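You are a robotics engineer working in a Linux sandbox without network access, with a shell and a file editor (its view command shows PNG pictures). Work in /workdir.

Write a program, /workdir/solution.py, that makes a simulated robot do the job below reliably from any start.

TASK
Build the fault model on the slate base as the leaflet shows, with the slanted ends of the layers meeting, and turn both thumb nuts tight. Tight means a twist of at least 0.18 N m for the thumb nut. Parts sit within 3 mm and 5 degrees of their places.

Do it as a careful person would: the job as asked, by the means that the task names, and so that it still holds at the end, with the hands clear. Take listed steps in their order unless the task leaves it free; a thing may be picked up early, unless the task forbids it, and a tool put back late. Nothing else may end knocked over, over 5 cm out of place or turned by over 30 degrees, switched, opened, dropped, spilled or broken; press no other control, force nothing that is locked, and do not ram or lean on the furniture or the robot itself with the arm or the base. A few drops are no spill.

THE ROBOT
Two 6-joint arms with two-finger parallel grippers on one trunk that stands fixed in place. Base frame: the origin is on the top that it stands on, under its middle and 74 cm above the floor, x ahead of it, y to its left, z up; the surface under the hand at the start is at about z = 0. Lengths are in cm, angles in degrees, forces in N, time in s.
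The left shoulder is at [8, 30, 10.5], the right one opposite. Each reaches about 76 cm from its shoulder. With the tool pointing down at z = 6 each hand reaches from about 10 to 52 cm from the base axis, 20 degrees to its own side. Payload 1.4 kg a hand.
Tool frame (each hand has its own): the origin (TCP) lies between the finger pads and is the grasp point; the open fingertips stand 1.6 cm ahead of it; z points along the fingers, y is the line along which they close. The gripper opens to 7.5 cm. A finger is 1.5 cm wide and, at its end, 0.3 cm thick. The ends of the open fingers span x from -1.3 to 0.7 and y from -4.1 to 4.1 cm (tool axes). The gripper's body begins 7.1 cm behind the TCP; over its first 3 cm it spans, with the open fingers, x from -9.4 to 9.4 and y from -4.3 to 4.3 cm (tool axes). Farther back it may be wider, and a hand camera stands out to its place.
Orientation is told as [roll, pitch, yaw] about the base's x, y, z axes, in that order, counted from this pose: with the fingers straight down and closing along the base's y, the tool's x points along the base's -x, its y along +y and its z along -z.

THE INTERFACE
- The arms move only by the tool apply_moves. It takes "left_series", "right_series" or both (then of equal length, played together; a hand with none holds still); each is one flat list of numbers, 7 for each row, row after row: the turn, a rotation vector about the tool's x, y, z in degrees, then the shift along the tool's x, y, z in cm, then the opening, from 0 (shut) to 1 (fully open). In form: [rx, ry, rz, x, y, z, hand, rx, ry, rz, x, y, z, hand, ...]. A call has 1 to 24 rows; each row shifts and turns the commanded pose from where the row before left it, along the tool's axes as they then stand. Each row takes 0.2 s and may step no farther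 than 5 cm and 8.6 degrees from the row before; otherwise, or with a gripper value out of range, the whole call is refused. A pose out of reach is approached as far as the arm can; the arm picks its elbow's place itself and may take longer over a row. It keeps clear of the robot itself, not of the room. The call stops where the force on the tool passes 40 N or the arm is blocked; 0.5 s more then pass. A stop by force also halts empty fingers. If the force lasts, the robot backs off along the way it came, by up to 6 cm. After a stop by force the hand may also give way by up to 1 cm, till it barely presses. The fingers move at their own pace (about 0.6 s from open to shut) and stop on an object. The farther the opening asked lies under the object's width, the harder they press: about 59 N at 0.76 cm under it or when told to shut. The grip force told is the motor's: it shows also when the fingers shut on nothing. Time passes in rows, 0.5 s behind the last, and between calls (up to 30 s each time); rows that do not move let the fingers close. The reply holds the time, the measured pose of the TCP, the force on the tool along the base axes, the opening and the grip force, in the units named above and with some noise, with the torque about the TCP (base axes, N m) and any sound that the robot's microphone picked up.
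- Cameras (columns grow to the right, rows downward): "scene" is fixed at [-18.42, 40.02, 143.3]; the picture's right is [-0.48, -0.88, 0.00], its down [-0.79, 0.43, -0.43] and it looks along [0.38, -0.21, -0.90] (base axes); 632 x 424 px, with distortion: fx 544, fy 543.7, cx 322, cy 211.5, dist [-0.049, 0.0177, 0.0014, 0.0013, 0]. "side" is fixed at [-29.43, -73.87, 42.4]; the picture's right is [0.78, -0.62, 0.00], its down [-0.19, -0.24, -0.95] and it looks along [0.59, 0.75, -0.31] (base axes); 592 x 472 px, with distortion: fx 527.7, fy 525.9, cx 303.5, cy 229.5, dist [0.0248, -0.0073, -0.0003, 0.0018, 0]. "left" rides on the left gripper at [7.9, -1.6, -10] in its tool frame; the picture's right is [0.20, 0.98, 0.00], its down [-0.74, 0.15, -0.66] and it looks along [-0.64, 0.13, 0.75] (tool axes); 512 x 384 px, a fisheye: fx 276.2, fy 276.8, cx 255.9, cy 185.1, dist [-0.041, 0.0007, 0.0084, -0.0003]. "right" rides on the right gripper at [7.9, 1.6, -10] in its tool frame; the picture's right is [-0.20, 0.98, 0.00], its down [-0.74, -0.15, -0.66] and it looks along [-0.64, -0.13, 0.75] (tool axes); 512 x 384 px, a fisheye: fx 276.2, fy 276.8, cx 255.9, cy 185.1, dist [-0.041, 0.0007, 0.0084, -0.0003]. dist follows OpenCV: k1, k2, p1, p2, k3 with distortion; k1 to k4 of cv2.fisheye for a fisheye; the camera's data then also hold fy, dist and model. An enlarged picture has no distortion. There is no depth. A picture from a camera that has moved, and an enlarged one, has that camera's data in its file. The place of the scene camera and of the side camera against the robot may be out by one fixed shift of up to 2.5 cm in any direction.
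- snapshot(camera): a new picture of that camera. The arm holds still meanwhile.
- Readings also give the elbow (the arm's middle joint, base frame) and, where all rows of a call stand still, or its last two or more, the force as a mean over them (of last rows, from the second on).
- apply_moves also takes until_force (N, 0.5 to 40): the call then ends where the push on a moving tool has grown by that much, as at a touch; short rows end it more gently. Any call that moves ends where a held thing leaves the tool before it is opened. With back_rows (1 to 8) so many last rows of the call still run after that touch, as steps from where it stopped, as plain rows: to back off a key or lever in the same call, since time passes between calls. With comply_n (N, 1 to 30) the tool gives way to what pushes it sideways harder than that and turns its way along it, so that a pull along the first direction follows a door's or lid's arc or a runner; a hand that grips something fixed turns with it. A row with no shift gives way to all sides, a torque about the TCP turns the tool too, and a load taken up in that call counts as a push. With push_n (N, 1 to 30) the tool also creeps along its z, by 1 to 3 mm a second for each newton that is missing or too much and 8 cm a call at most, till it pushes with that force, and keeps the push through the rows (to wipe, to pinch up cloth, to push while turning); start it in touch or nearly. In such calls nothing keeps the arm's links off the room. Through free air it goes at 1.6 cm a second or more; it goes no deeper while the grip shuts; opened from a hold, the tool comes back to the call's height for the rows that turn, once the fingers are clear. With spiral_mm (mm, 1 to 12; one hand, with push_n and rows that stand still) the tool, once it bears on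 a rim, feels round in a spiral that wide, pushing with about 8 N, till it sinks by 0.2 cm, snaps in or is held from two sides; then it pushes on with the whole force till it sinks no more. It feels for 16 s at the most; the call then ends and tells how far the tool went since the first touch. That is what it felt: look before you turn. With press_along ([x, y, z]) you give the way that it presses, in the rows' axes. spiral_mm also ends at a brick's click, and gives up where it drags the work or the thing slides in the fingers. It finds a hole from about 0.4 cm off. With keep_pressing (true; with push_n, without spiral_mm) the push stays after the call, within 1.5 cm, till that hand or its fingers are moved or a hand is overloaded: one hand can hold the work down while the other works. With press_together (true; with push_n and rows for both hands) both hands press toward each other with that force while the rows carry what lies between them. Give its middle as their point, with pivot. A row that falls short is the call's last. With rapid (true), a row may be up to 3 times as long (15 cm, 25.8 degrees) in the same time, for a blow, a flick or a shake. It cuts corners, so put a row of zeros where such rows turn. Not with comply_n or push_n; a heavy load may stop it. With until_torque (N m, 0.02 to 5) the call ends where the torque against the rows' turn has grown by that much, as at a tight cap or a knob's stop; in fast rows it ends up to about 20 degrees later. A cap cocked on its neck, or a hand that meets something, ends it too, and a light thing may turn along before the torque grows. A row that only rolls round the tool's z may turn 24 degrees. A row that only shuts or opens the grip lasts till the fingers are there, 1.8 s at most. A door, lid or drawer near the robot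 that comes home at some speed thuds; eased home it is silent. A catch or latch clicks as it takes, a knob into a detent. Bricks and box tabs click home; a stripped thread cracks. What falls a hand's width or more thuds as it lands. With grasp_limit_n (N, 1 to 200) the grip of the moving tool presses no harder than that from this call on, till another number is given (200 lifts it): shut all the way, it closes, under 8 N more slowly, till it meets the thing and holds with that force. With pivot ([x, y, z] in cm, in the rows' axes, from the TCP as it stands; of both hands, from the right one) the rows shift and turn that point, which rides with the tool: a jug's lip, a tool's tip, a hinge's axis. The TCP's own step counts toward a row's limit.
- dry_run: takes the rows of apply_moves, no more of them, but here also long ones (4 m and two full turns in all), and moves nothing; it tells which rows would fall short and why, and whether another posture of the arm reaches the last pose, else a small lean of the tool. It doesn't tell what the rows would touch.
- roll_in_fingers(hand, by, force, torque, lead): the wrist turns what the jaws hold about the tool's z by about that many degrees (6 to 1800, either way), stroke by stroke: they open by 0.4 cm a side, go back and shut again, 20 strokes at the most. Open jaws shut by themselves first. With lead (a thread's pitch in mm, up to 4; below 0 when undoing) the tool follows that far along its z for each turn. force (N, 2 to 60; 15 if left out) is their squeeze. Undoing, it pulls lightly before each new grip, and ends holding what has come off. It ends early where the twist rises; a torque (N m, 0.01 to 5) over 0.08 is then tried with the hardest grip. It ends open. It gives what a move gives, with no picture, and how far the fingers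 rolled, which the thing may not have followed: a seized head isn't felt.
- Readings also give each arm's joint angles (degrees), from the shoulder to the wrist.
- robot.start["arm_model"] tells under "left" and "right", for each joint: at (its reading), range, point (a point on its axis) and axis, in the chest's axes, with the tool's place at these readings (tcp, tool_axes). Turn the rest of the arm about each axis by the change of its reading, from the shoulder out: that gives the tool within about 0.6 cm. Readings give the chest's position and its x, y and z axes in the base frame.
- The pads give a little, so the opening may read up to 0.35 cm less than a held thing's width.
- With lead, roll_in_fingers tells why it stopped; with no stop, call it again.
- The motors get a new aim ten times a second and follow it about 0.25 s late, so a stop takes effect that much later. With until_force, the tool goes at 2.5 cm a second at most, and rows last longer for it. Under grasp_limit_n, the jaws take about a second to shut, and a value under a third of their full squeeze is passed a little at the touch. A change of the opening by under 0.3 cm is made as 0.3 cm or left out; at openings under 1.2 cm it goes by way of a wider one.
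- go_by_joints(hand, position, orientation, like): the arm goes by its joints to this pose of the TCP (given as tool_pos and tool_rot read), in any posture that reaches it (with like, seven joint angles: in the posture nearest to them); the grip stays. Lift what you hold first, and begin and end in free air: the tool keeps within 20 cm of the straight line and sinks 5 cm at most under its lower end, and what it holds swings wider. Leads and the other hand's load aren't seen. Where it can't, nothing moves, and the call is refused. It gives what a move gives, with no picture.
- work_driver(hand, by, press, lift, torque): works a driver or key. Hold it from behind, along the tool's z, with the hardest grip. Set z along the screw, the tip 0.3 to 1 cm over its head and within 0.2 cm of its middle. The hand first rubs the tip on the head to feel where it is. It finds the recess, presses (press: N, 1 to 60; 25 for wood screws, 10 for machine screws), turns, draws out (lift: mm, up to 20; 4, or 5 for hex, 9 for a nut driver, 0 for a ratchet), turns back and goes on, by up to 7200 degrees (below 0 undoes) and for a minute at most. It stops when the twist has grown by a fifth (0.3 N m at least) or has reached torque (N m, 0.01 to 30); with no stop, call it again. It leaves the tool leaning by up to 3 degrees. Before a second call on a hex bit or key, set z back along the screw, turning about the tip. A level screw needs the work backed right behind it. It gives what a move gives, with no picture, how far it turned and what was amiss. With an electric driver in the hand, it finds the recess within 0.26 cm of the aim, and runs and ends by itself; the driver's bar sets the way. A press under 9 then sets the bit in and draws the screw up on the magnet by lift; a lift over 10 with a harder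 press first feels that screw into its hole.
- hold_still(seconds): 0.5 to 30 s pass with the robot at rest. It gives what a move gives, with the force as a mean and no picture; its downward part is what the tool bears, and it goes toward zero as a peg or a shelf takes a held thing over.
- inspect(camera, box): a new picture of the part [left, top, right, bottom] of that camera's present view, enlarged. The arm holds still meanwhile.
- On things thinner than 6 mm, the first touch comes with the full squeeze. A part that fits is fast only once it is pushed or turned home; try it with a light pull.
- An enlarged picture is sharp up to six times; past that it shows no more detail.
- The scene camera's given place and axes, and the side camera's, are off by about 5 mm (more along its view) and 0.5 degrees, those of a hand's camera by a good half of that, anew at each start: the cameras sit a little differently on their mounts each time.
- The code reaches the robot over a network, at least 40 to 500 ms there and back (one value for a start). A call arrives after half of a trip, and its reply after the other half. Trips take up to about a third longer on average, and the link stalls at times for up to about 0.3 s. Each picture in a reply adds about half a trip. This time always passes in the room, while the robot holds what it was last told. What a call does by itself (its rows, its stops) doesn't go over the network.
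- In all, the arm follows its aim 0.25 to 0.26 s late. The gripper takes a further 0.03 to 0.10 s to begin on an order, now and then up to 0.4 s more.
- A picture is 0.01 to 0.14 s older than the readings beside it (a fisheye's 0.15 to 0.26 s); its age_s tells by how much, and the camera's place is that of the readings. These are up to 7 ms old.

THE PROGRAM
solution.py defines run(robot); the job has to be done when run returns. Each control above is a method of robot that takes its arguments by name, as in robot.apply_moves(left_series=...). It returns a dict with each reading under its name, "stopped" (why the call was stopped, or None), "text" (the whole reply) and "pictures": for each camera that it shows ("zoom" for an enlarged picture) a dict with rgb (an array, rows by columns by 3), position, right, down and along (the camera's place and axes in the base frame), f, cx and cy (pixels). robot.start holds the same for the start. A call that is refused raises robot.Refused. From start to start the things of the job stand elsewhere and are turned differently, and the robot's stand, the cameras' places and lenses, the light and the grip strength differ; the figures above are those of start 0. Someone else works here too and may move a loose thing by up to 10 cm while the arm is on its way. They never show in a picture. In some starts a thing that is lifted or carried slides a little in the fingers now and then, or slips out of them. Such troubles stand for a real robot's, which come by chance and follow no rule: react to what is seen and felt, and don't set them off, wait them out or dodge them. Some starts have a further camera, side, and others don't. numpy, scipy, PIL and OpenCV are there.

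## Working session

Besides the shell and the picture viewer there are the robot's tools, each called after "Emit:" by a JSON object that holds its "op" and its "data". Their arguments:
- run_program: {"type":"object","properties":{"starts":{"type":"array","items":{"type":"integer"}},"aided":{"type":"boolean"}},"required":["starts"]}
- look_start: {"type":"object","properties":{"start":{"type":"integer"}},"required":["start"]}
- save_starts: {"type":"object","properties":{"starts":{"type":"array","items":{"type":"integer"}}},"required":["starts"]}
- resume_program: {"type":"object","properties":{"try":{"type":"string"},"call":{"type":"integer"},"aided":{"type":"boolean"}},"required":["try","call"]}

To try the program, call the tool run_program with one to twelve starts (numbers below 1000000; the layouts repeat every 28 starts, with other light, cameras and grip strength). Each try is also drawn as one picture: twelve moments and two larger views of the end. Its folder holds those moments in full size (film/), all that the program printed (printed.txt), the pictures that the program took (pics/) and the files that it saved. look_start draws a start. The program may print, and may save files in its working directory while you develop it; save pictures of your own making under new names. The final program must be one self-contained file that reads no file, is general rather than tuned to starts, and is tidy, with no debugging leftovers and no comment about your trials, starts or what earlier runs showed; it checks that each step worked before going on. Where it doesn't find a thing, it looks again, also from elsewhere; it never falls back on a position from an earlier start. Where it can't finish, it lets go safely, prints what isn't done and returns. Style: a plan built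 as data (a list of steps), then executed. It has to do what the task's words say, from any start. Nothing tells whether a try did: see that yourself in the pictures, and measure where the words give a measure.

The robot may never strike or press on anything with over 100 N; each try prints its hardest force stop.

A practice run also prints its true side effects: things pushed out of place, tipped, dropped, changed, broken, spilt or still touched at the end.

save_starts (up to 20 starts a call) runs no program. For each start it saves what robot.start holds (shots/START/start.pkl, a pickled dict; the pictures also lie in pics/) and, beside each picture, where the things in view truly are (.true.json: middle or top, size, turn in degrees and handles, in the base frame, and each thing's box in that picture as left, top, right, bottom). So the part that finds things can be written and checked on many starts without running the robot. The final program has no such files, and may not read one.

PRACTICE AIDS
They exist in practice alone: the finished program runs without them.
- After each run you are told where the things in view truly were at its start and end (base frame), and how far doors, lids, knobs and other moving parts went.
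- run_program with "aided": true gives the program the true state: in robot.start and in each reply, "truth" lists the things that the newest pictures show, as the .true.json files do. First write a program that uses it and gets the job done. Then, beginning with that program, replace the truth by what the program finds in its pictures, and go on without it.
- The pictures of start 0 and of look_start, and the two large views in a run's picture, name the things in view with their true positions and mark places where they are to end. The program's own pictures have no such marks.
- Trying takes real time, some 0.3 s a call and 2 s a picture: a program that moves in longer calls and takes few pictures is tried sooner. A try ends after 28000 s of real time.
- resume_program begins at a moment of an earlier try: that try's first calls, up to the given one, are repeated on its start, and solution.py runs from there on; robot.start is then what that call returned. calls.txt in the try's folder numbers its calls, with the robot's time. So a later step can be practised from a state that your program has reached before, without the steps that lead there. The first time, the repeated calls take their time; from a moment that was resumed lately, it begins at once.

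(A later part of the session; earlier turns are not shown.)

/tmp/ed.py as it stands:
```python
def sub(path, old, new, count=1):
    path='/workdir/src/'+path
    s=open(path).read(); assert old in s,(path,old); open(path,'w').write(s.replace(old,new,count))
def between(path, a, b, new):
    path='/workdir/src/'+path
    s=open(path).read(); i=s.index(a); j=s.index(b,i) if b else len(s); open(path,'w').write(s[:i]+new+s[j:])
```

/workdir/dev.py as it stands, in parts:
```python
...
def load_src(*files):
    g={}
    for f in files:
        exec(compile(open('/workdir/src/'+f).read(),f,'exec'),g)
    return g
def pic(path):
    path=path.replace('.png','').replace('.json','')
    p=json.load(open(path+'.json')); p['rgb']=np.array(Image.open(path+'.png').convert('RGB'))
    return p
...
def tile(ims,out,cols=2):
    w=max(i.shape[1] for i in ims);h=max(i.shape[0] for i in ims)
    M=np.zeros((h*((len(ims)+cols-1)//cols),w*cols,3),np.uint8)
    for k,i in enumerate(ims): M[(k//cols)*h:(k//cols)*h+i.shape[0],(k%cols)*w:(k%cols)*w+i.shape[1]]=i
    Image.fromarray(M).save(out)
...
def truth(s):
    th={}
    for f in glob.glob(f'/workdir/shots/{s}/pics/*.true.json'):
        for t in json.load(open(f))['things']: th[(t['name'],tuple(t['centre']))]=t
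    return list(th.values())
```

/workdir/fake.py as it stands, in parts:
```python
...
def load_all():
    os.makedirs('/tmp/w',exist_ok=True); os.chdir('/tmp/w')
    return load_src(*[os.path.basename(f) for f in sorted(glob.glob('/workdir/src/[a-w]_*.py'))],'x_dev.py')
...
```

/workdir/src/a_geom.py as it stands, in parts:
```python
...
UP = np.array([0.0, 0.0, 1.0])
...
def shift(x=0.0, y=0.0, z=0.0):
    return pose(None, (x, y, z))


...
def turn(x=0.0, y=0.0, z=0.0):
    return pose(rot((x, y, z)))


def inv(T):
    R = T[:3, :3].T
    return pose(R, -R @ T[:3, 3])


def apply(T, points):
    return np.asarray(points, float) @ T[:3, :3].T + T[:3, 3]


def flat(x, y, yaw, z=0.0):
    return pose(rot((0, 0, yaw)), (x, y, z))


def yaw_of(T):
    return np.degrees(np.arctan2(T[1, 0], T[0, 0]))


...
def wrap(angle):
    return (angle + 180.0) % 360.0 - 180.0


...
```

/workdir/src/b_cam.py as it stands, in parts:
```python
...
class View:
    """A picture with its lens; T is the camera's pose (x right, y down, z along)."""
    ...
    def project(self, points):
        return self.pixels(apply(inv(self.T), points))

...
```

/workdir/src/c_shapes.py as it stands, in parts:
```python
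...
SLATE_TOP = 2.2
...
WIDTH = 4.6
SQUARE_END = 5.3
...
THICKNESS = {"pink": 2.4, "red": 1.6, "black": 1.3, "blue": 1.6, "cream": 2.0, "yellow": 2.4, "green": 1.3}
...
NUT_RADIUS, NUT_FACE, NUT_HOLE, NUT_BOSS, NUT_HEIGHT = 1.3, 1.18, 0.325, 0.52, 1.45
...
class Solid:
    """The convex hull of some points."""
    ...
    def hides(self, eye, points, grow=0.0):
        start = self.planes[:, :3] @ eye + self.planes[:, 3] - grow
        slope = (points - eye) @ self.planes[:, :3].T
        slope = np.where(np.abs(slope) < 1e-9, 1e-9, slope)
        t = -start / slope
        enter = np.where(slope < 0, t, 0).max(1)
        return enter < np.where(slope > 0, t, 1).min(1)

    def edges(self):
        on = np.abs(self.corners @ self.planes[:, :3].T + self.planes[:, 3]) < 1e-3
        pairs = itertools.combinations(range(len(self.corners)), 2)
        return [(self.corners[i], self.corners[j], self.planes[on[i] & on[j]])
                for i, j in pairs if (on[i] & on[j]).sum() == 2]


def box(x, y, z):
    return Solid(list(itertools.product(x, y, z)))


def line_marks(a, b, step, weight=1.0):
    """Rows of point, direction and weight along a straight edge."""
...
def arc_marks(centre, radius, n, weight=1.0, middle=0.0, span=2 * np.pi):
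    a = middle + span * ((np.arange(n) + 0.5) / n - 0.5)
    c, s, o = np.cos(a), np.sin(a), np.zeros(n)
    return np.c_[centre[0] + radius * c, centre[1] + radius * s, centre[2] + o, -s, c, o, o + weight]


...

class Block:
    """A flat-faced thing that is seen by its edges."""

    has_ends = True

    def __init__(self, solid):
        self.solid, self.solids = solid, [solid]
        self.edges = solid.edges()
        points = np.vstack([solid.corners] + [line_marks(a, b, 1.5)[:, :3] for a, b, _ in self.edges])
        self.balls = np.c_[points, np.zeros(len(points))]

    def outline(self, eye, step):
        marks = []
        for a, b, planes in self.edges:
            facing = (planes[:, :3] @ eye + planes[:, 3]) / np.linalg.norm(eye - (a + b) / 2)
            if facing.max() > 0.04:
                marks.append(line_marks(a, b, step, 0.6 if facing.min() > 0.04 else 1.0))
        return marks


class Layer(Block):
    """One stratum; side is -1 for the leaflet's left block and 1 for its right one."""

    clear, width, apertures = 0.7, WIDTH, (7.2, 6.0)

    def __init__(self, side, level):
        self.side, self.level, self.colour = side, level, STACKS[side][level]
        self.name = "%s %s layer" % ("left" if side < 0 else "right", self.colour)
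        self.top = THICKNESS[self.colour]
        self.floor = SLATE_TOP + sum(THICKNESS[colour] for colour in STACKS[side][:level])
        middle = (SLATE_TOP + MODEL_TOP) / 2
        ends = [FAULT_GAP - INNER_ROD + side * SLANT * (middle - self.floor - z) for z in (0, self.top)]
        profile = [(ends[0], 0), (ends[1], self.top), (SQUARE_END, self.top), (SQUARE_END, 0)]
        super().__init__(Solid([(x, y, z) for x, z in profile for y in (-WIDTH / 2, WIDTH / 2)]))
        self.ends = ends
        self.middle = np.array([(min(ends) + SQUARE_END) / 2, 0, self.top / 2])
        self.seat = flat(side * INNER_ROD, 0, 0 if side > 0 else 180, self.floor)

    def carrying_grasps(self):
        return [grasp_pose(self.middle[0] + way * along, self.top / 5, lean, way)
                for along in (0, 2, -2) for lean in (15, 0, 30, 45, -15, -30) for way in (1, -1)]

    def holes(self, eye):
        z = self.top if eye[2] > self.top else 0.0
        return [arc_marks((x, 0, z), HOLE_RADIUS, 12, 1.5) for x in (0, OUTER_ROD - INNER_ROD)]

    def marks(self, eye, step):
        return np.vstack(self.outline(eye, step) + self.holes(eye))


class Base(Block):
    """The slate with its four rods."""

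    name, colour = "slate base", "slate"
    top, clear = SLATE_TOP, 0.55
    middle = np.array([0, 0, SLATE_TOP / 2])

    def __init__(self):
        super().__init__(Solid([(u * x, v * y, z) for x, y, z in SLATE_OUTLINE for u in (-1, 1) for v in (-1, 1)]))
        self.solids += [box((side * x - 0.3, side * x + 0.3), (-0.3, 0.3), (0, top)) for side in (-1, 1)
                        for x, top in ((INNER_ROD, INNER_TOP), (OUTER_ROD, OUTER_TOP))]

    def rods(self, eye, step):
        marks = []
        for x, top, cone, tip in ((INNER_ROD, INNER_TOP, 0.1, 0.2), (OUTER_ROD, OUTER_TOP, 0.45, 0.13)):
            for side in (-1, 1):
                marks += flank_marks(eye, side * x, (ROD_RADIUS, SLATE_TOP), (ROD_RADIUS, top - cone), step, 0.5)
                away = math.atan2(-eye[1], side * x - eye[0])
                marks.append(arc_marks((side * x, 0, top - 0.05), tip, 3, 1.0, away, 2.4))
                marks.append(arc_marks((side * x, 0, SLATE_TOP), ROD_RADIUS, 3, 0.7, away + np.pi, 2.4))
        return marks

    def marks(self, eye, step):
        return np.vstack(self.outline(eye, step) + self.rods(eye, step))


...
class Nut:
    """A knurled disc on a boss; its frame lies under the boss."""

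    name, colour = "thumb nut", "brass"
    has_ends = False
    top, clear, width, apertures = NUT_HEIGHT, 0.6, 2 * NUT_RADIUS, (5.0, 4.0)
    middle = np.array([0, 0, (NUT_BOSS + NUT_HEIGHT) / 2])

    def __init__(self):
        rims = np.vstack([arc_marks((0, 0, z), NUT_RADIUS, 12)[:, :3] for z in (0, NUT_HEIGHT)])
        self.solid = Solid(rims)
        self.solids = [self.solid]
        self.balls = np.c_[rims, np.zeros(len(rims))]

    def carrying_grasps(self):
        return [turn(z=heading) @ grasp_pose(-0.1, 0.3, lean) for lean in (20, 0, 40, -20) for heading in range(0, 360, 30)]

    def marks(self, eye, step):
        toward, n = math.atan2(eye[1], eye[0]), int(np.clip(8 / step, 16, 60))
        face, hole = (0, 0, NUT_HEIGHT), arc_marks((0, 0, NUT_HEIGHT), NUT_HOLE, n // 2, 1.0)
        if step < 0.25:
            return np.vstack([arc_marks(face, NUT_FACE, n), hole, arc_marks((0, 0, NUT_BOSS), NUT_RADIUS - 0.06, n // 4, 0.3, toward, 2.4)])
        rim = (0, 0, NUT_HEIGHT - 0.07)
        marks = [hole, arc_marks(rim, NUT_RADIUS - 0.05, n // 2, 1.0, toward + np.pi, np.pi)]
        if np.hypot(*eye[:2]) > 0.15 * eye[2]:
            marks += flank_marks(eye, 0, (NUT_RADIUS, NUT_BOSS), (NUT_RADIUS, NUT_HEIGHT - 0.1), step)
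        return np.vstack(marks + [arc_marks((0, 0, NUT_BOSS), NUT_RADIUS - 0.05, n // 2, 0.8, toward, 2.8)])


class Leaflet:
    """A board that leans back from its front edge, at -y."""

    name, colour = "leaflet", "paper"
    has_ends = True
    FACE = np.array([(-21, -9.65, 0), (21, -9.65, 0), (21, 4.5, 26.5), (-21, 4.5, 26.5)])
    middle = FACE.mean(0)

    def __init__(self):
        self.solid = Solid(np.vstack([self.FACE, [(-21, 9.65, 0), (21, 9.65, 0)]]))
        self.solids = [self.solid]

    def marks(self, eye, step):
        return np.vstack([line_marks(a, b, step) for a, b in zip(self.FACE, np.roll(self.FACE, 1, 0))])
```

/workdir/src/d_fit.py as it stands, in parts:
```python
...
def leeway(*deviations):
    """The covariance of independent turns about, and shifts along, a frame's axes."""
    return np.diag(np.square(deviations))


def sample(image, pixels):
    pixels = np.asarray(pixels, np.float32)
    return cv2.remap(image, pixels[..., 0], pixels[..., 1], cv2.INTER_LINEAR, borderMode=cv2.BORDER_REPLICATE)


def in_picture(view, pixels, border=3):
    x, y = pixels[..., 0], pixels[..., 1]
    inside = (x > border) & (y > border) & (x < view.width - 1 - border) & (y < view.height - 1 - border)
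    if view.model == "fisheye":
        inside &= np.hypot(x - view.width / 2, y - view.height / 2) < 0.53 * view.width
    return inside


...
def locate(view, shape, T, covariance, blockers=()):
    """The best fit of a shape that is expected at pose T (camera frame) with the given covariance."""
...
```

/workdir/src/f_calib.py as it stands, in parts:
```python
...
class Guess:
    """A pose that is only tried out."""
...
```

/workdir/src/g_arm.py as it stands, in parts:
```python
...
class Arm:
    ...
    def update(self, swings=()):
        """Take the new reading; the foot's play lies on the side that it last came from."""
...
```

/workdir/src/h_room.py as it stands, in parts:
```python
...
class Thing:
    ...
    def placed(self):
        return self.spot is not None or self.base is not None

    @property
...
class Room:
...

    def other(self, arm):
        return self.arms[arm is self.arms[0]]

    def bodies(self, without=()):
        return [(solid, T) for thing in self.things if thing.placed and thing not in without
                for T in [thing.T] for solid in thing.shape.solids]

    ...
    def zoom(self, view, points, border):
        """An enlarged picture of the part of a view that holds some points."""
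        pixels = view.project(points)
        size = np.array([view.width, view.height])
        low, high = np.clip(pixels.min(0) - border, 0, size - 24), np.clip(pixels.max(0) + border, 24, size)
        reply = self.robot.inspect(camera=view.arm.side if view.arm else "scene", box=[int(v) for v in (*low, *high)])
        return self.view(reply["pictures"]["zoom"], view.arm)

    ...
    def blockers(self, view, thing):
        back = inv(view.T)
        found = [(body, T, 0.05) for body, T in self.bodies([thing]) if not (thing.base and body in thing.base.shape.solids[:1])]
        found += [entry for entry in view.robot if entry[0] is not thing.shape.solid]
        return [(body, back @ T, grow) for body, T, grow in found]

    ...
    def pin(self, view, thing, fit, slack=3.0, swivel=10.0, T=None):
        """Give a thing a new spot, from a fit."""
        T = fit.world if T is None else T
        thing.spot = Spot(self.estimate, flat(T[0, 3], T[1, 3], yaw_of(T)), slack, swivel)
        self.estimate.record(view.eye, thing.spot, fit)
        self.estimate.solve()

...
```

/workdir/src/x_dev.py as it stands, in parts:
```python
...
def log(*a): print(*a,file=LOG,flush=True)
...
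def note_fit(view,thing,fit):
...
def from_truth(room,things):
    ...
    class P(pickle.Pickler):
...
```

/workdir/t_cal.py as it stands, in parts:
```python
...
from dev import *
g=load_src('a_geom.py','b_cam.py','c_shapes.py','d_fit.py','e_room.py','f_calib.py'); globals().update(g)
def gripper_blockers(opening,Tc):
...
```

View /workdir/pics/m.png

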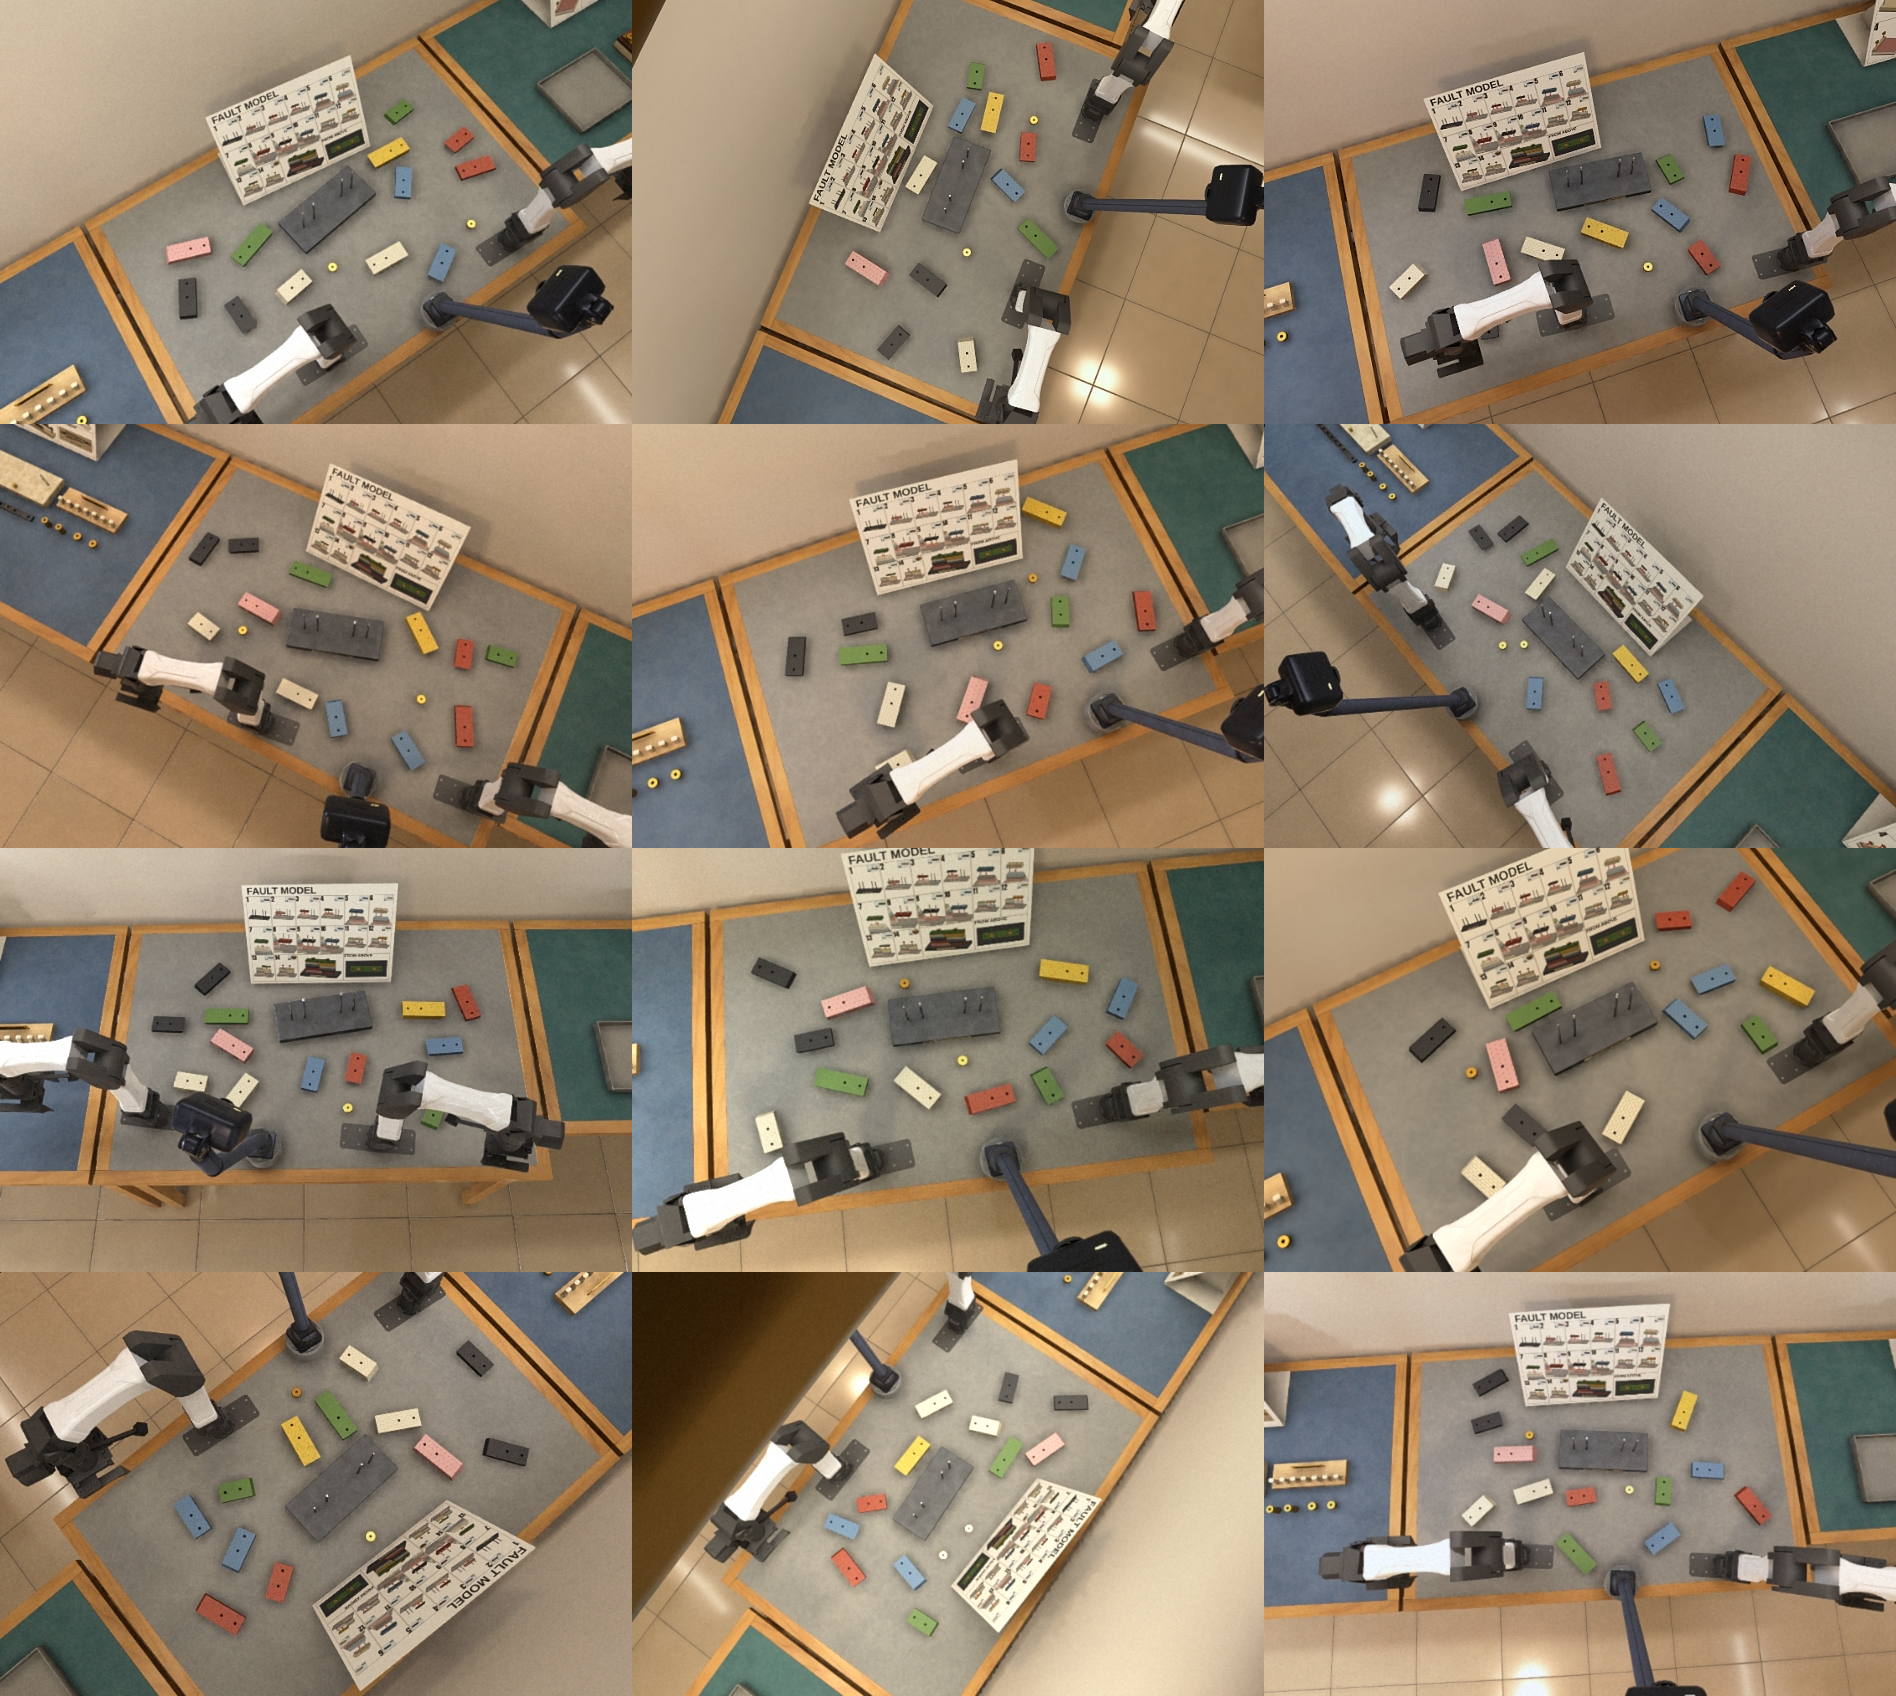

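```bash
cd /workdir && cat plan_test.py | head -30; cat > col.py <<'E'
from dev import *
g=load_src('a_geom.py','b_cam.py','c_shapes.py','d_fit.py','e_room.py'); globals().update(g)
import collections
S=[28, 31, 32, 33, 37, 41, 49, 52, 34, 35, 38, 40]
D={s:pickle.load(open(f'runs/019_start{s}/data.pkl','rb')) for s in S}
grid=np.array([(x,y,0) for x in np.arange(10,55,1.) for y in np.arange(-35,35,1.)])
def feat(c,m):
    d=np.log(c+10)-np.log(m+10); return np.array([d.mean(),d[0]-d[1],d[1]-d[2]])
st=collections.defaultdict(list)
def use(s,p,things):
    v=View(p); px=v.project(grid); ok=in_picture(v,px)&(apply(inv(v.T),grid)[:,2]>3)
    m=np.median(sample(v.levels,px[ok][None])[0],0)
    st['mat'].append(np.r_[m])
    for t in things:
        n=t['name'].split()[0]
        if n not in THICKNESS and n not in('slate','thumb','leaflet'): continue
        T=flat(*t['centre'][:2],t['yaw'])
        if n=='leaflet': pts=np.array([np.array([x,0,0])+Leaflet.FACE[0]*(0,1,1)*(1-u)+Leaflet.FACE[3]*(0,1,1)*u for x in np.linspace(-19,19,12) for u in np.linspace(.05,.9,8)])
        else:
            z={'slate':2.2,'thumb':1.45}.get(n) or THICKNESS[n]; a,b={'slate':(11,4),'thumb':(.7,.7)}.get(n,(3,1.2))
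            pts=np.array([(x,y,z) for x in np.linspace(-a,a,7) for y in np.linspace(-b,b,4)])
        px=v.project(apply(T,pts))
        if not in_picture(v,px).all(): continue
        st[n].append(np.r_[feat(np.median(sample(v.levels,px[None])[0],0),m),s])
for s in S: use(s,D[s]['views'][1]['scene'],D[s]['views'][1]['truth'])
for s in range(28): use(s,pic(f'shots/{s}/pics/000_scene'),json.load(open(f'shots/{s}/pics/000_scene.true.json'))['things'])
for k,v in st.items():
    v=np.array(v); print(k,len(v),*[np.percentile(v[:,i],[15,50,85,98]) for i in range(3)])
import matplotlib; matplotlib.use('agg'); import matplotlib.pyplot as P
f,a=P.subplots(1,2,figsize=(16,8))
C=dict(pink='pink',red='r',black='k',blue='b',cream='tan',yellow='y',green='g',slate='gray',thumb='orange',leaflet='c')
for k,c in C.items():
    v=np.array(st[k]); a[0].scatter(v[:,1],v[:,2],c=c,s=12); a[1].scatter(v[:,2],v[:,0],c=c,s=12)
P.tight_layout();P.savefig('pics/m.png',dpi=80)
E
python3 col.py
```

```text
import sys,time; sys.path.insert(0,'/workdir')
from fake import *
g=load_all(); globals().update(g)
def patch(room):
    room.snapshot=lambda arm=None:None
    room.refind=lambda *a:True; room.learn_from=lambda *a:None; room.see_load=lambda *a:True
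    g['aim_at_rods']=lambda room,arm:room.base.T
    op=g['_pick']=g.get('_pick',g['pick'])
    def pk(room,arm,thing,*a):
        room.robot.r['stop_at']=thing.shape.width; room.picks+=1; op(room,arm,thing,*a)
    g['pick']=pk; room.picks=0
if __name__=='__main__':
  for n in [int(a) for a in sys.argv[1:]] or range(28):
    room=Room(Fake(g,n)); from_truth(room,truth(n)); t0=time.time(); patch(room); room.mark_table()
    for arm in room.arms: park(arm)
    log('=== start',n); msg=[]
    for l in room.layers:
        if not l.spot: l.base,l.seat=room.base,l.shape.seat; msg.append('missing'); continue
        try: build_layer(room,l)
        except Exception as e:
            msg.append(str(e)+(str(l.centre) if l.spot else '')); log(traceback.format_exc()); l.spot=None; l.base,l.seat=room.base,l.shape.seat
            for a in room.arms: a.load=None
    print(n,room.picks,round(time.time()-t0,1),room.robot.rows,msg,flush=True)
mat 40 [120.22 133.18 147.19 161.23] [108.98 125.21 137.03 152.03] [ 95.37 109.51 121.76 134.78]
slate 40 [-0.33 -0.29 -0.25 -0.2 ] [-0.03 -0.03 -0.02 -0.01] [-0.09 -0.08 -0.07 -0.07]
pink 40 [0.23 0.36 0.43 0.67] [0.12 0.2  0.23 0.26] [-0.04 -0.03 -0.02 -0.01]
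red 80 [-0.31 -0.2  -0.13  0.38] [0.33 0.56 0.6  0.66] [0.08 0.13 0.16 0.19]
black 80 [-0.62 -0.5  -0.4  -0.03] [-0.01 -0.    0.01  0.03] [-0.08 -0.07 -0.04 -0.01]
blue 80 [-0.05  0.02  0.06  0.13] [-0.23 -0.21 -0.16 -0.04] [-0.24 -0.23 -0.17 -0.03]
cream 80 [0.37 0.48 0.56 0.65] [-0.03  0.    0.02  0.04] [-0.    0.04  0.07  0.09]
green 80 [-0.33 -0.19 -0.12 -0.02] [-0.24 -0.21 -0.16 -0.01] [0.28 0.39 0.44 0.49]
yellow 40 [-0.08  0.11  0.16  0.2 ] [0.07 0.13 0.15 0.17] [0.45 0.69 0.76 0.84]
thumb 80 [-0.15 -0.03  0.23  0.49] [0.   0.02 0.07 0.2 ] [-0.    0.04  0.39  0.58]
leaflet 21 [0.2  0.32 0.4  0.43] [0.   0.02 0.03 0.04] [-0.02 -0.    0.01  0.02]Traceback (most recent call last):
  File "/workdir/col.py", line 29, in <module>
    import matplotlib; matplotlib.use('agg'); import matplotlib.pyplot as P
    ^^^^^^^^^^^^^^^^^
ModuleNotFoundError: No module named 'matplotlib'
```

```bash
cd /workdir && cat /tmp/ed.py; cat fake.py | head -50; python3 -c "
from dev import *
D={s:pickle.load(open(f'runs/019_start{s}/data.pkl','rb')) for s in [28,38,35,52]}
ims=[]
for s in D:
    Z=D[s]['views'][0]['zooms']
    for n in ('slate base','blue layer','thumb nut','leaflet'):
        z=[z for t,z in Z if t['name']==n]
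        ims.append(cv2.resize(z[0]['rgb'],(400,400),interpolation=cv2.INTER_AREA) if z else np.zeros((400,400,3),np.uint8))
tile(ims,'pics/m.png',4)
print([(t['name'],z['rgb'].shape) for t,z in Z])
"
```

```text
def sub(path, old, new, count=1):
    path='/workdir/src/'+path
    s=open(path).read(); assert old in s,(path,old); open(path,'w').write(s.replace(old,new,count))
def between(path, a, b, new):
    path='/workdir/src/'+path
    s=open(path).read(); i=s.index(a); j=s.index(b,i) if b else len(s); open(path,'w').write(s[:i]+new+s[j:])
"""A kinematic stand-in for the robot, for checking planning offline (no pictures)."""
from dev import *
def load_all():
    os.makedirs('/tmp/w',exist_ok=True); os.chdir('/tmp/w')
    return load_src(*[os.path.basename(f) for f in sorted(glob.glob('/workdir/src/[a-w]_*.py'))],'x_dev.py')
class Fake:
    def __init__(s,g,n):
        s.g=g; s.start=pickle.load(open(f'/workdir/shots/{n}/start.pkl','rb')); s.r=dict(s.start); s.rows=0
        s.T={k:g['tool_pose'](s.start,k) for k in('left','right')}
    def apply_moves(s,**kw):
        g=s.g
        for side in s.T:
            if side+'_series' in kw:
                for row in np.reshape(kw[side+'_series'],(-1,7)):
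                    assert np.linalg.norm(row[:3])<=8.6 and np.linalg.norm(row[3:6])<=5
                    s.T[side]=s.T[side]@g['nudge'](row[:6]); s.rows+=1
                s.r=dict(s.r); s.r[side+'_tool_pos']=s.T[side][:3,3]; s.r[side+'_opening']=max(row[6]*7.5,s.r.get('stop_at',0))
                s.r[side+'_tool_rot']=g['Rotation'].from_matrix(s.T[side][:3,:3]@g['DOWN']).as_euler('xyz',degrees=True)
        s.r['text']=''; return s.r
    def hold_still(s,**kw): return s.r
[('slate base', (421, 632, 3)), ('pink layer', (421, 632, 3)), ('red layer', (421, 632, 3)), ('black layer', (421, 632, 3)), ('blue layer', (421, 632, 3)), ('cream layer', (421, 632, 3)), ('green layer', (421, 632, 3)), ('red layer', (421, 632, 3)), ('black layer', (421, 632, 3)), ('blue layer', (421, 632, 3)), ('cream layer', (421, 632, 3)), ('yellow layer', (421, 632, 3)), ('green layer', (421, 632, 3)), ('thumb nut', (421, 632, 3)), ('thumb nut', (421, 632, 3))]
```

View /workdir/pics/m.png

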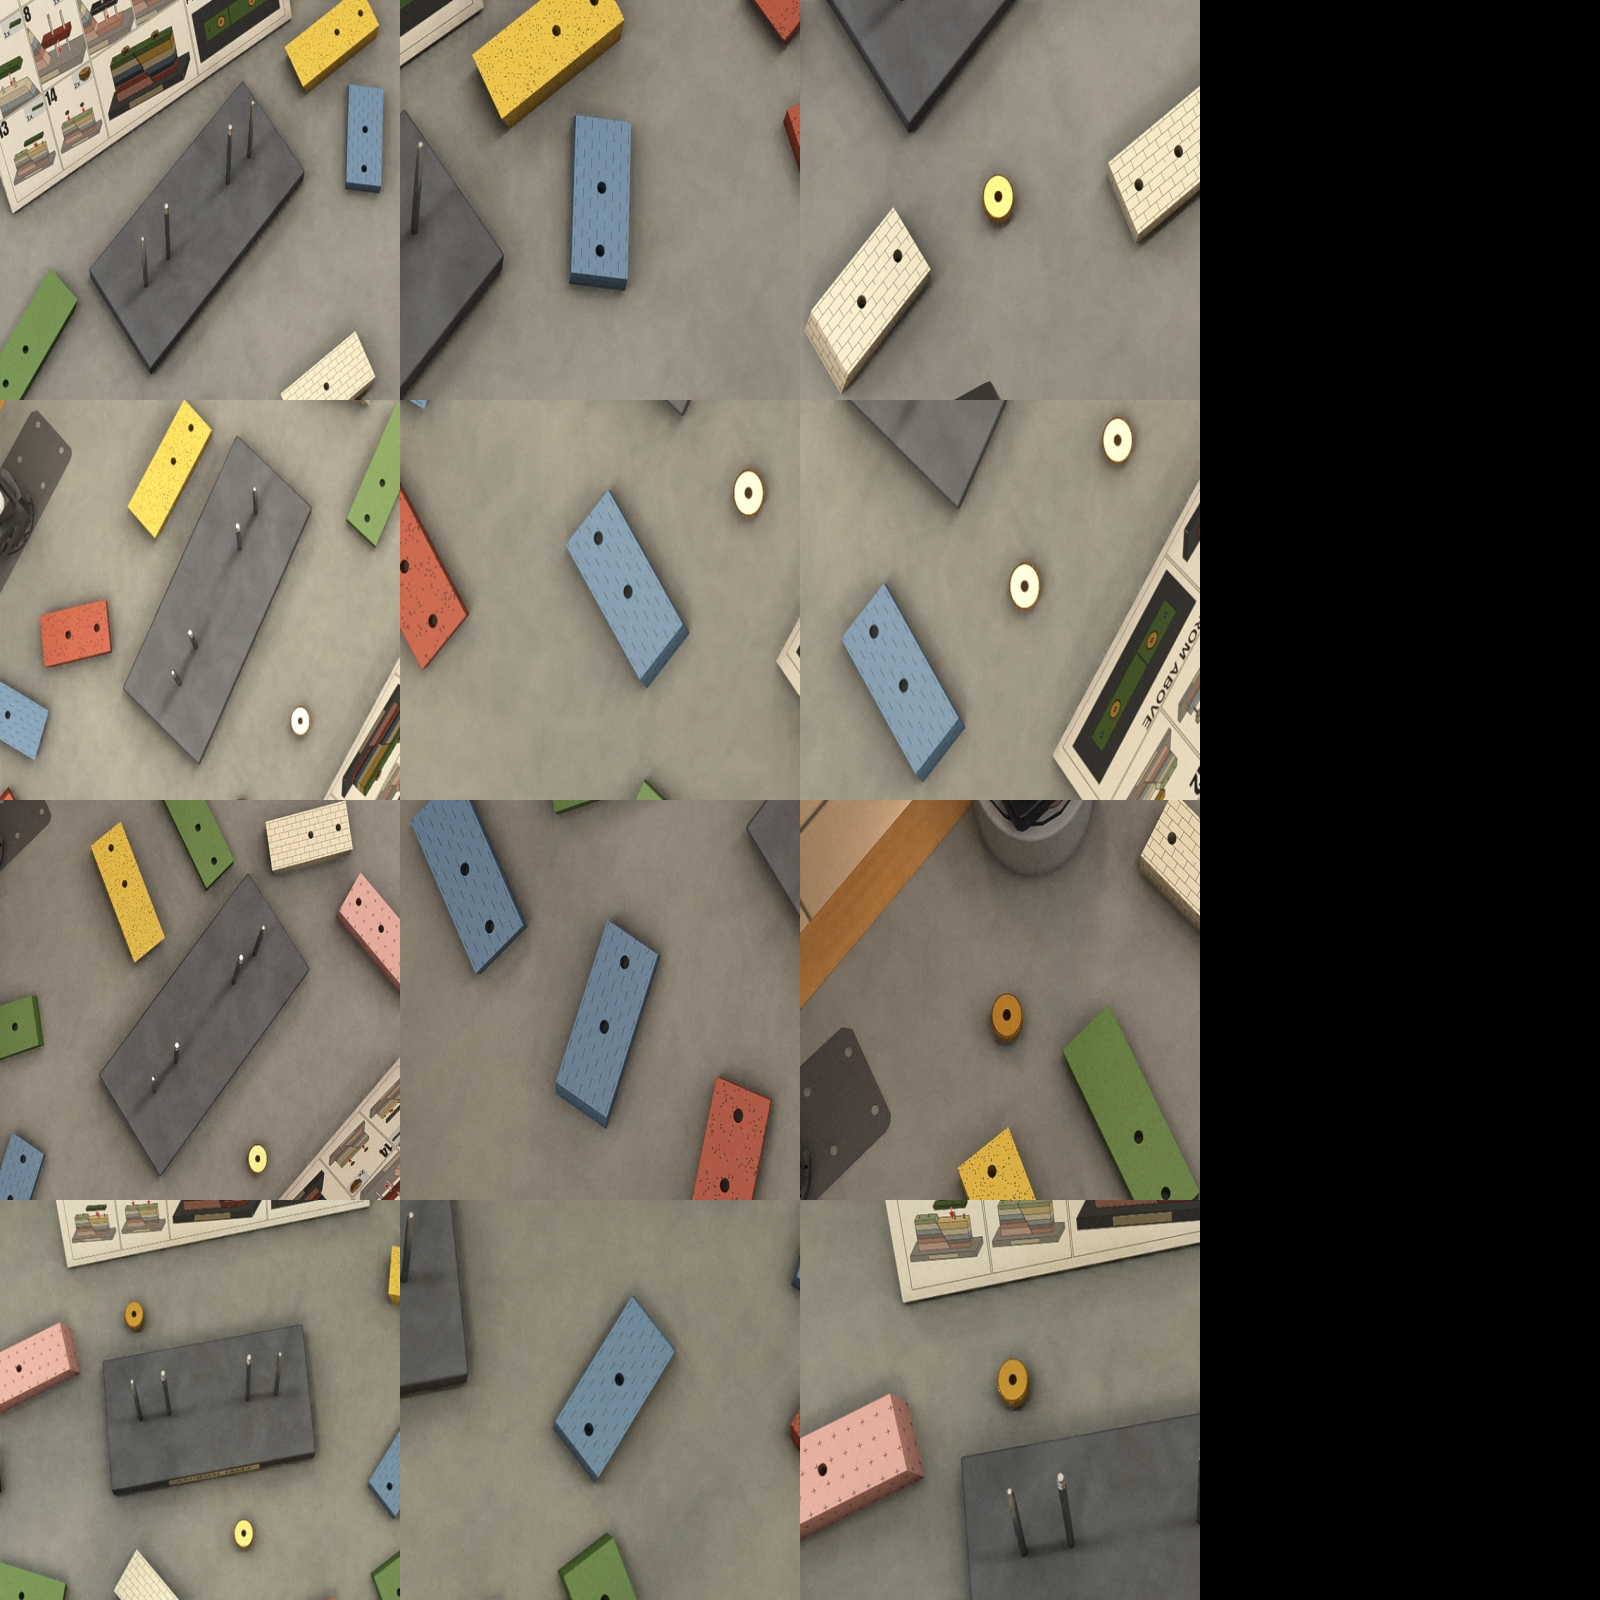

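```bash
cd /workdir && cat > src/i_afind.py <<'E'
# ---------------------------------------------------------------- finding things

# Colours against that of the table's top, as logarithms: brightness, red over green, green over blue.
TINTS = {"top": (0, 0, 0), "black": (-0.4, -0.02, -0.08), "pink": (0.36, 0.2, -0.03), "red": (-0.2, 0.56, 0.13),
         "blue": (0.02, -0.21, -0.23), "cream": (0.45, 0.01, 0.03), "green": (-0.19, -0.21, 0.39),
         "yellow": (0.11, 0.13, 0.69), "amber": (-0.05, 0.25, 0.45)}
ARM_LENGTH = 72.0


class Survey:
    """Which tint each pixel of a view has, and which pixels show nothing that is known already."""

    def __init__(self, room, view):
        self.room, self.view = room, view
        self.pixels = np.stack(np.meshgrid(np.arange(0.0, view.width, 4), np.arange(0.0, view.height, 4)), -1)
        rays = view.rays(self.pixels) @ view.T[:3, :3].T
        self.ground = view.T[:3, 3] + rays * (view.T[2, 3] / np.maximum(-rays[:, 2:], 0.2))
        self.known = ~in_picture(view, self.pixels.reshape(-1, 2), -1)
        for body, T, grow in view.robot + [(body, T, 1.0) for body, T in room.fixtures]:
            self.cover(body, T, grow)
        ahead = np.linalg.norm(self.ground - (30, 0, 0), axis=1) + 999 * self.known
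        near = self.pixels.reshape(-1, 2)[ahead <= max(35, np.percentile(ahead, 15))].astype(int)
        light = np.log(cv2.GaussianBlur(view.levels, (0, 0), 0.7) + 10)
        light -= np.median(light[near[:, 1], near[:, 0]], 0)
        colour = np.dstack([light.mean(2), light[..., 0] - light[..., 1], light[..., 1] - light[..., 2]])
        like = {name: 1 / (1e-3 + np.square((colour - tint) * (0.45, 1, 1)).sum(2)) ** 3 for name, tint in TINTS.items()}
        total = sum(like.values())
        self.like = {name: (image / total).astype(np.float32) for name, image in like.items()}

    def cover(self, body, T, grow):
        back = inv(T)
        self.known |= body.hides(apply(back, self.view.T[:3, 3]), apply(back, self.ground), grow)

    def match(self, shape, poses):
        """How well a shape's colour fills it, and ends round it, at each pose; and how much of it is in sight."""
        own = sum(self.like[tint] for tint in shape.tints)
        sight = (~self.known).reshape(self.pixels.shape[:2]).astype(np.float32)
        shares = []
        for points, images in ((shape.inside, [own]), (shape.around, [own, self.like["top"]])):
            pixels = self.view.project(points @ np.swapaxes(poses[:, :3, :3], 1, 2) + poses[:, None, :3, 3])
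            seen = sample(sight, pixels / 4) * in_picture(self.view, pixels, 0)
            shares += [seen.mean(1)] + [(sample(image, pixels) * seen).sum(1) / (seen.sum(1) + 1e-6) for image in images]
        visible, filled, _, spilt, bare = shares
        return filled * (1 - spilt) * np.minimum(1, bare / shape.bare + 0.01 / shape.bare), visible

    def candidates(self, shape):
        """The likeliest poses of a shape on the table, best first."""
        own, pitch = sum(self.like[tint] for tint in shape.tints), shape.pitch
        grid = np.stack(np.meshgrid(np.arange(0, ARM_LENGTH + 10, pitch), np.arange(-100, 100, pitch), [0]), -1)[:, :, 0]
        pixels = self.view.project(grid + shape.inside.mean(0) * UP)
        keep = cdist(grid.reshape(-1, 3), [arm.kin.foot for arm in self.room.arms]).min(1) < ARM_LENGTH
        if shape.bare > 0.1:
            coloured = cv2.dilate(sample(own, pixels) * in_picture(self.view, pixels), np.ones((3, 3)))
            keep &= coloured.ravel() > 0.5
        places, found = grid.reshape(-1, 3)[keep], []
        for yaw in shape.headings if len(places) else ():
            poses = np.tile(turn(z=yaw) @ shift(-shape.middle[0]), (len(places), 1, 1))
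            poses[:, :3, 3] += places
            score, visible = self.match(shape, poses)
            score *= np.clip(2 * visible / shape.in_sight - 1, 0, 1) * (0.9 + 0.1 * visible)
            found += [(score[k], places[k], poses[k]) for k in np.argsort(-score)[:60] if score[k] > 0.3]
        found.sort(key=lambda entry: -entry[0])
        while found:
            log("    candidate", shape.name, round(found[0][0], 2), found[0][1], round(yaw_of(found[0][2])))  # dev
            yield found[0][2]
            found = [entry for entry in found if np.linalg.norm(entry[1] - found[0][1]) > 4 * pitch]

    def identify(self, kin, T):
        """Which of some things of one colour lies at about a pose; gives it its spot."""
        room, first = self.room, kin[0].shape
        corners = apply(T, np.vstack([first.around] + [solid.corners for solid in first.solids]))
        view = room.zoom(self.view, corners, 10)
        centre, fits = T @ shift(first.middle[0]), []
        for thing, swivel in itertools.product(kin, first.ways_round):
            thing.spot = Guess(centre @ turn(z=swivel) @ shift(-thing.shape.middle[0]))
            doubt = leeway(0.7, 0.7, 5, 0.8 * first.pitch, 0.8 * first.pitch, 0.5)
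            fit = locate(view, thing.shape, inv(view.T) @ thing.T, doubt, room.blockers(view, thing))
            fit.world, thing.spot = view.T @ fit.T, None
            fits.append((fit.score * (fit.count >= 20), thing, fit))
        score, thing, fit = max(fits, key=lambda entry: entry[0])
        note_fit(view, thing, fit)  # dev
        log("    identify", thing.name, [round(entry[0], 2) for entry in fits])  # dev
        if score < thing.shape.clear:
            return False
        room.pin(view, thing, fit)
        return True

    def run(self):
        """Forget the spots that are seen to be empty, then look for all that is missing."""
        room = self.room
        for thing in room.layers + room.nuts:
            if thing.spot:
                near = np.array([shift(x, y) @ thing.T for x in (-0.5, 0, 0.5) for y in (-0.5, 0, 0.5)])
                score, visible = self.match(thing.shape, near)
                if visible.min() > 0.95 and score.max() < 0.3:
                    log("    gone", thing.name, score.max())  # dev
                    thing.spot = None
        for body, T in room.bodies():
            self.cover(body, T, 0.2)
        for thing in room.missing():
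            if thing.placed:
                continue
            for T in itertools.islice(self.candidates(thing.shape), 5):
                kin = [other for other in room.missing() if other.shape.tints == thing.shape.tints and type(other.shape) is type(thing.shape)]
                if self.identify(kin, T):
                    for body, at in room.bodies([other for other in room.things if other not in kin]):
                        self.cover(body, at, 0.2)
                if thing.placed:
                    break
E
python3 - <<'E'
import sys; sys.path.insert(0,'/tmp')
from ed import *
sub('c_shapes.py','''class Block:
    """A flat-faced thing that is seen by its edges."""
''','''def dots(xs, ys, z):
    return np.array([(x, y, z) for x in xs for y in ys], float)


def border(x0, x1, y, z):
    """Points round a level rectangle."""
    return np.vstack([dots(np.linspace(x0 + 1, x1 - 1, 6), (-y, y), z), dots((x0, x1), np.linspace(1 - y, y - 1, 4), z)])


# A shape tells how it is searched for by colour: its tints, points inside and around its face, the share of
# bare table around it (bare) and of itself in sight (in_sight) that it needs, and the pitch and headings to try.
# Its marks are points on its edges; clear is the share of them that a good fit finds.


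class Block:
    """A flat-faced thing that is seen by its edges."""
''')
sub('c_shapes.py','''    has_ends = True

    def __init__(self, solid):''','''    has_ends = True
    bare, headings = 0.35, range(-90, 90, 10)

    def __init__(self, solid):''')
sub('c_shapes.py','''    clear, width, apertures = 0.7, WIDTH, (7.2, 6.0)
''','''    clear, width, apertures = 0.7, WIDTH, (7.2, 6.0)
    in_sight, pitch, ways_round = 0.8, 0.8, (0, 180)
''')
sub('c_shapes.py','''        self.ends = ends
''','''        self.ends = ends  # dev
        self.tints = (self.colour,)
        self.inside = dots(np.linspace(max(ends) + 0.5, SQUARE_END - 0.5, 6), (-1.7, -0.9, 0.9, 1.7), self.top)
        self.around = border(min(ends) - 1, SQUARE_END + 1, WIDTH / 2 + 1, self.top / 2)
''')
sub('c_shapes.py','''    name, colour = "slate base", "slate"
    top, clear = SLATE_TOP, 0.55
''','''    name, tints, clear = "slate base", ("black",), 0.55
    in_sight, pitch, ways_round = 0.6, 1.5, (0,)
    inside = np.vstack([border(-12.3, 12.3, 4.8, SLATE_TOP), border(-11.3, 11.3, 3.6, SLATE_TOP)])
    around = border(-14.8, 14.8, 7.3, SLATE_TOP / 2)
''')
sub('c_shapes.py','''    name, colour = "thumb nut", "brass"
    has_ends = False
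''','''    name, tints = "thumb nut", ("amber", "yellow", "cream")
    has_ends = False
    bare, in_sight, pitch, headings, ways_round = 0.7, 0.9, 0.5, (0,), (0,)
    inside, around = (arc_marks((0, 0, z), radius, 10)[:, :3] for radius, z in ((0.8, NUT_HEIGHT), (2.2, 0.7)))
''')
between('c_shapes.py','class Leaflet:',None,'''class Leaflet:
    """A board that leans back from its front edge, at -y."""

    name, tints, clear = "leaflet", ("cream",), 0.55
    has_ends = True
    bare, in_sight, pitch, headings, ways_round = 0.01, 0.45, 1.5, range(-120, -59, 4), (0,)
    FACE = np.array([(-21, -9.65, 0), (21, -9.65, 0), (21, 4.5, 26.5), (-21, 4.5, 26.5)])
    middle = FACE.mean(0)

    def __init__(self):
        self.solid = Solid(np.vstack([self.FACE, [(-21, 9.65, 0), (21, 9.65, 0)]]))
        self.solids = [self.solid]
        rim = self.marks(None, 4.0)[:, :3] - self.middle
        self.inside, self.around = self.middle + 0.94 * rim, self.middle + 1.09 * rim

    def marks(self, eye, step):
        return np.vstack([line_marks(a, b, step) for a, b in zip(self.FACE, np.roll(self.FACE, 1, 0))])
''')
sub('h_room.py','''        return self.spot is not None or self.base is not None
''','''        return self.base.placed if self.base else self.spot is not None
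''')
sub('h_room.py','''    def other(self, arm):''','''    def missing(self):
        held = [arm.load for arm in self.arms]
        return [thing for thing in self.things if not (thing.spot or thing.base or thing in held)]

    def other(self, arm):''')
E
cat > t_find.py <<'E'
import sys,time; sys.path.insert(0,'/workdir')
from fake import *
g=load_all(); globals().update(g)
S=[int(a) for a in sys.argv[1:]] or [28, 31, 32, 33, 37, 41, 49, 52, 34, 35, 38, 40]
class R:
    def __init__(s,D): s.start=D['start']; s.D=D; s.n=0
    def inspect(s,camera,box):
        s.n+=1
        v=View(s.scene); c=v.rays([((box[0]+box[2])/2,(box[1]+box[3])/2)])[0]@v.T[:3,:3].T
        best=max(s.D['views'][0]['zooms'],key=lambda e:View(e[1]).rays([(316,210)])[0]@View(e[1]).T[:3,:3].T@c)[1]
        vz=View(best); px=vz.project(v.T[:3,3]+100*c)
        ok=abs(px[0]-316)<150 and abs(px[1]-210)<80 and s.scene is s.D['views'][0]['scene']
        return {'pictures':{'zoom':best if ok else s.scene}}
for s in S:
    D=pickle.load(open(f'/workdir/runs/019_start{s}/data.pkl','rb')); robot=R(D); room=Room(robot); log('=====',s); t0=time.time()
    for k,V in enumerate(D['views']):
        room.reading=V['reading']; [a.update() for a in room.arms]; robot.scene=V['scene']
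        Survey(room,room.view(V['scene'])).run()
        if k==0: m0=[t.name for t in room.missing()]
        if not room.missing(): break
    ref=Room(robot); T=truth(s%28); from_truth(ref,[t for t in T if t['name']!='thumb nut' or (abs(t['centre'][1])<75 and 0<t['centre'][0]<70 and t['centre'][2]<1)])
    errs=[]
    for a,b in zip(room.things,ref.things):
        if a.placed and b.placed:
            if a in room.nuts: errs.append((a.name,min(np.linalg.norm(a.centre-n.centre) for n in ref.nuts if n.placed),0))
            else: errs.append((a.name,np.linalg.norm(a.centre-b.centre),abs(wrap(2*(yaw_of(a.T)-yaw_of(b.T)))/2 if a is room.base else wrap(yaw_of(a.T)-yaw_of(b.T)))))
    print(s,'t %.1f zooms %d'%(time.time()-t0,robot.n),m0,[t.name for t in room.missing()],'median %.1f'%np.median([e[1] for e in errs]),[(n,round(d,1),round(a)) for n,d,a in errs if d>3 or a>3 or n=='leaflet'],flush=True)
E
python3 t_find.py
```

```text
28 t 8.2 zooms 16 [] [] median 0.8 [('leaflet', np.float64(1.0), 1)]
31 t 7.5 zooms 16 [] [] median 1.6 [('leaflet', np.float64(0.6), 1)]
32 t 9.2 zooms 22 ['right black layer', 'thumb nut'] [] median 1.4 [('leaflet', np.float64(2.1), 2)]
33 t 8.1 zooms 16 [] [] median 1.1 []
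37 t 7.8 zooms 16 [] [] median 0.8 [('leaflet', np.float64(0.8), 0), ('left cream layer', np.float64(14.1), 133)]
41 t 8.4 zooms 16 [] [] median 2.0 [('leaflet', np.float64(1.8), 0)]
49 t 11.3 zooms 33 ['right green layer', 'thumb nut'] ['right green layer', 'thumb nut'] median 1.3 [('leaflet', np.float64(1.9), 0), ('left cream layer', np.float64(14.5), 65), ('left green layer', np.float64(64.2), 66), ('right cream layer', np.float64(15.8), 65)]
52 t 7.4 zooms 16 [] [] median 1.4 [('leaflet', np.float64(1.6), 1)]
34 t 9.1 zooms 20 ['left cream layer'] [] median 1.9 [('leaflet', np.float64(2.1), 1)]
35 t 7.9 zooms 16 [] [] median 0.9 [('leaflet', np.float64(1.9), 0)]
38 t 8.1 zooms 16 [] [] median 1.5 [('leaflet', np.float64(2.5), 1)]
40 t 8.2 zooms 16 [] [] median 0.4 [('leaflet', np.float64(0.9), 0)]
```

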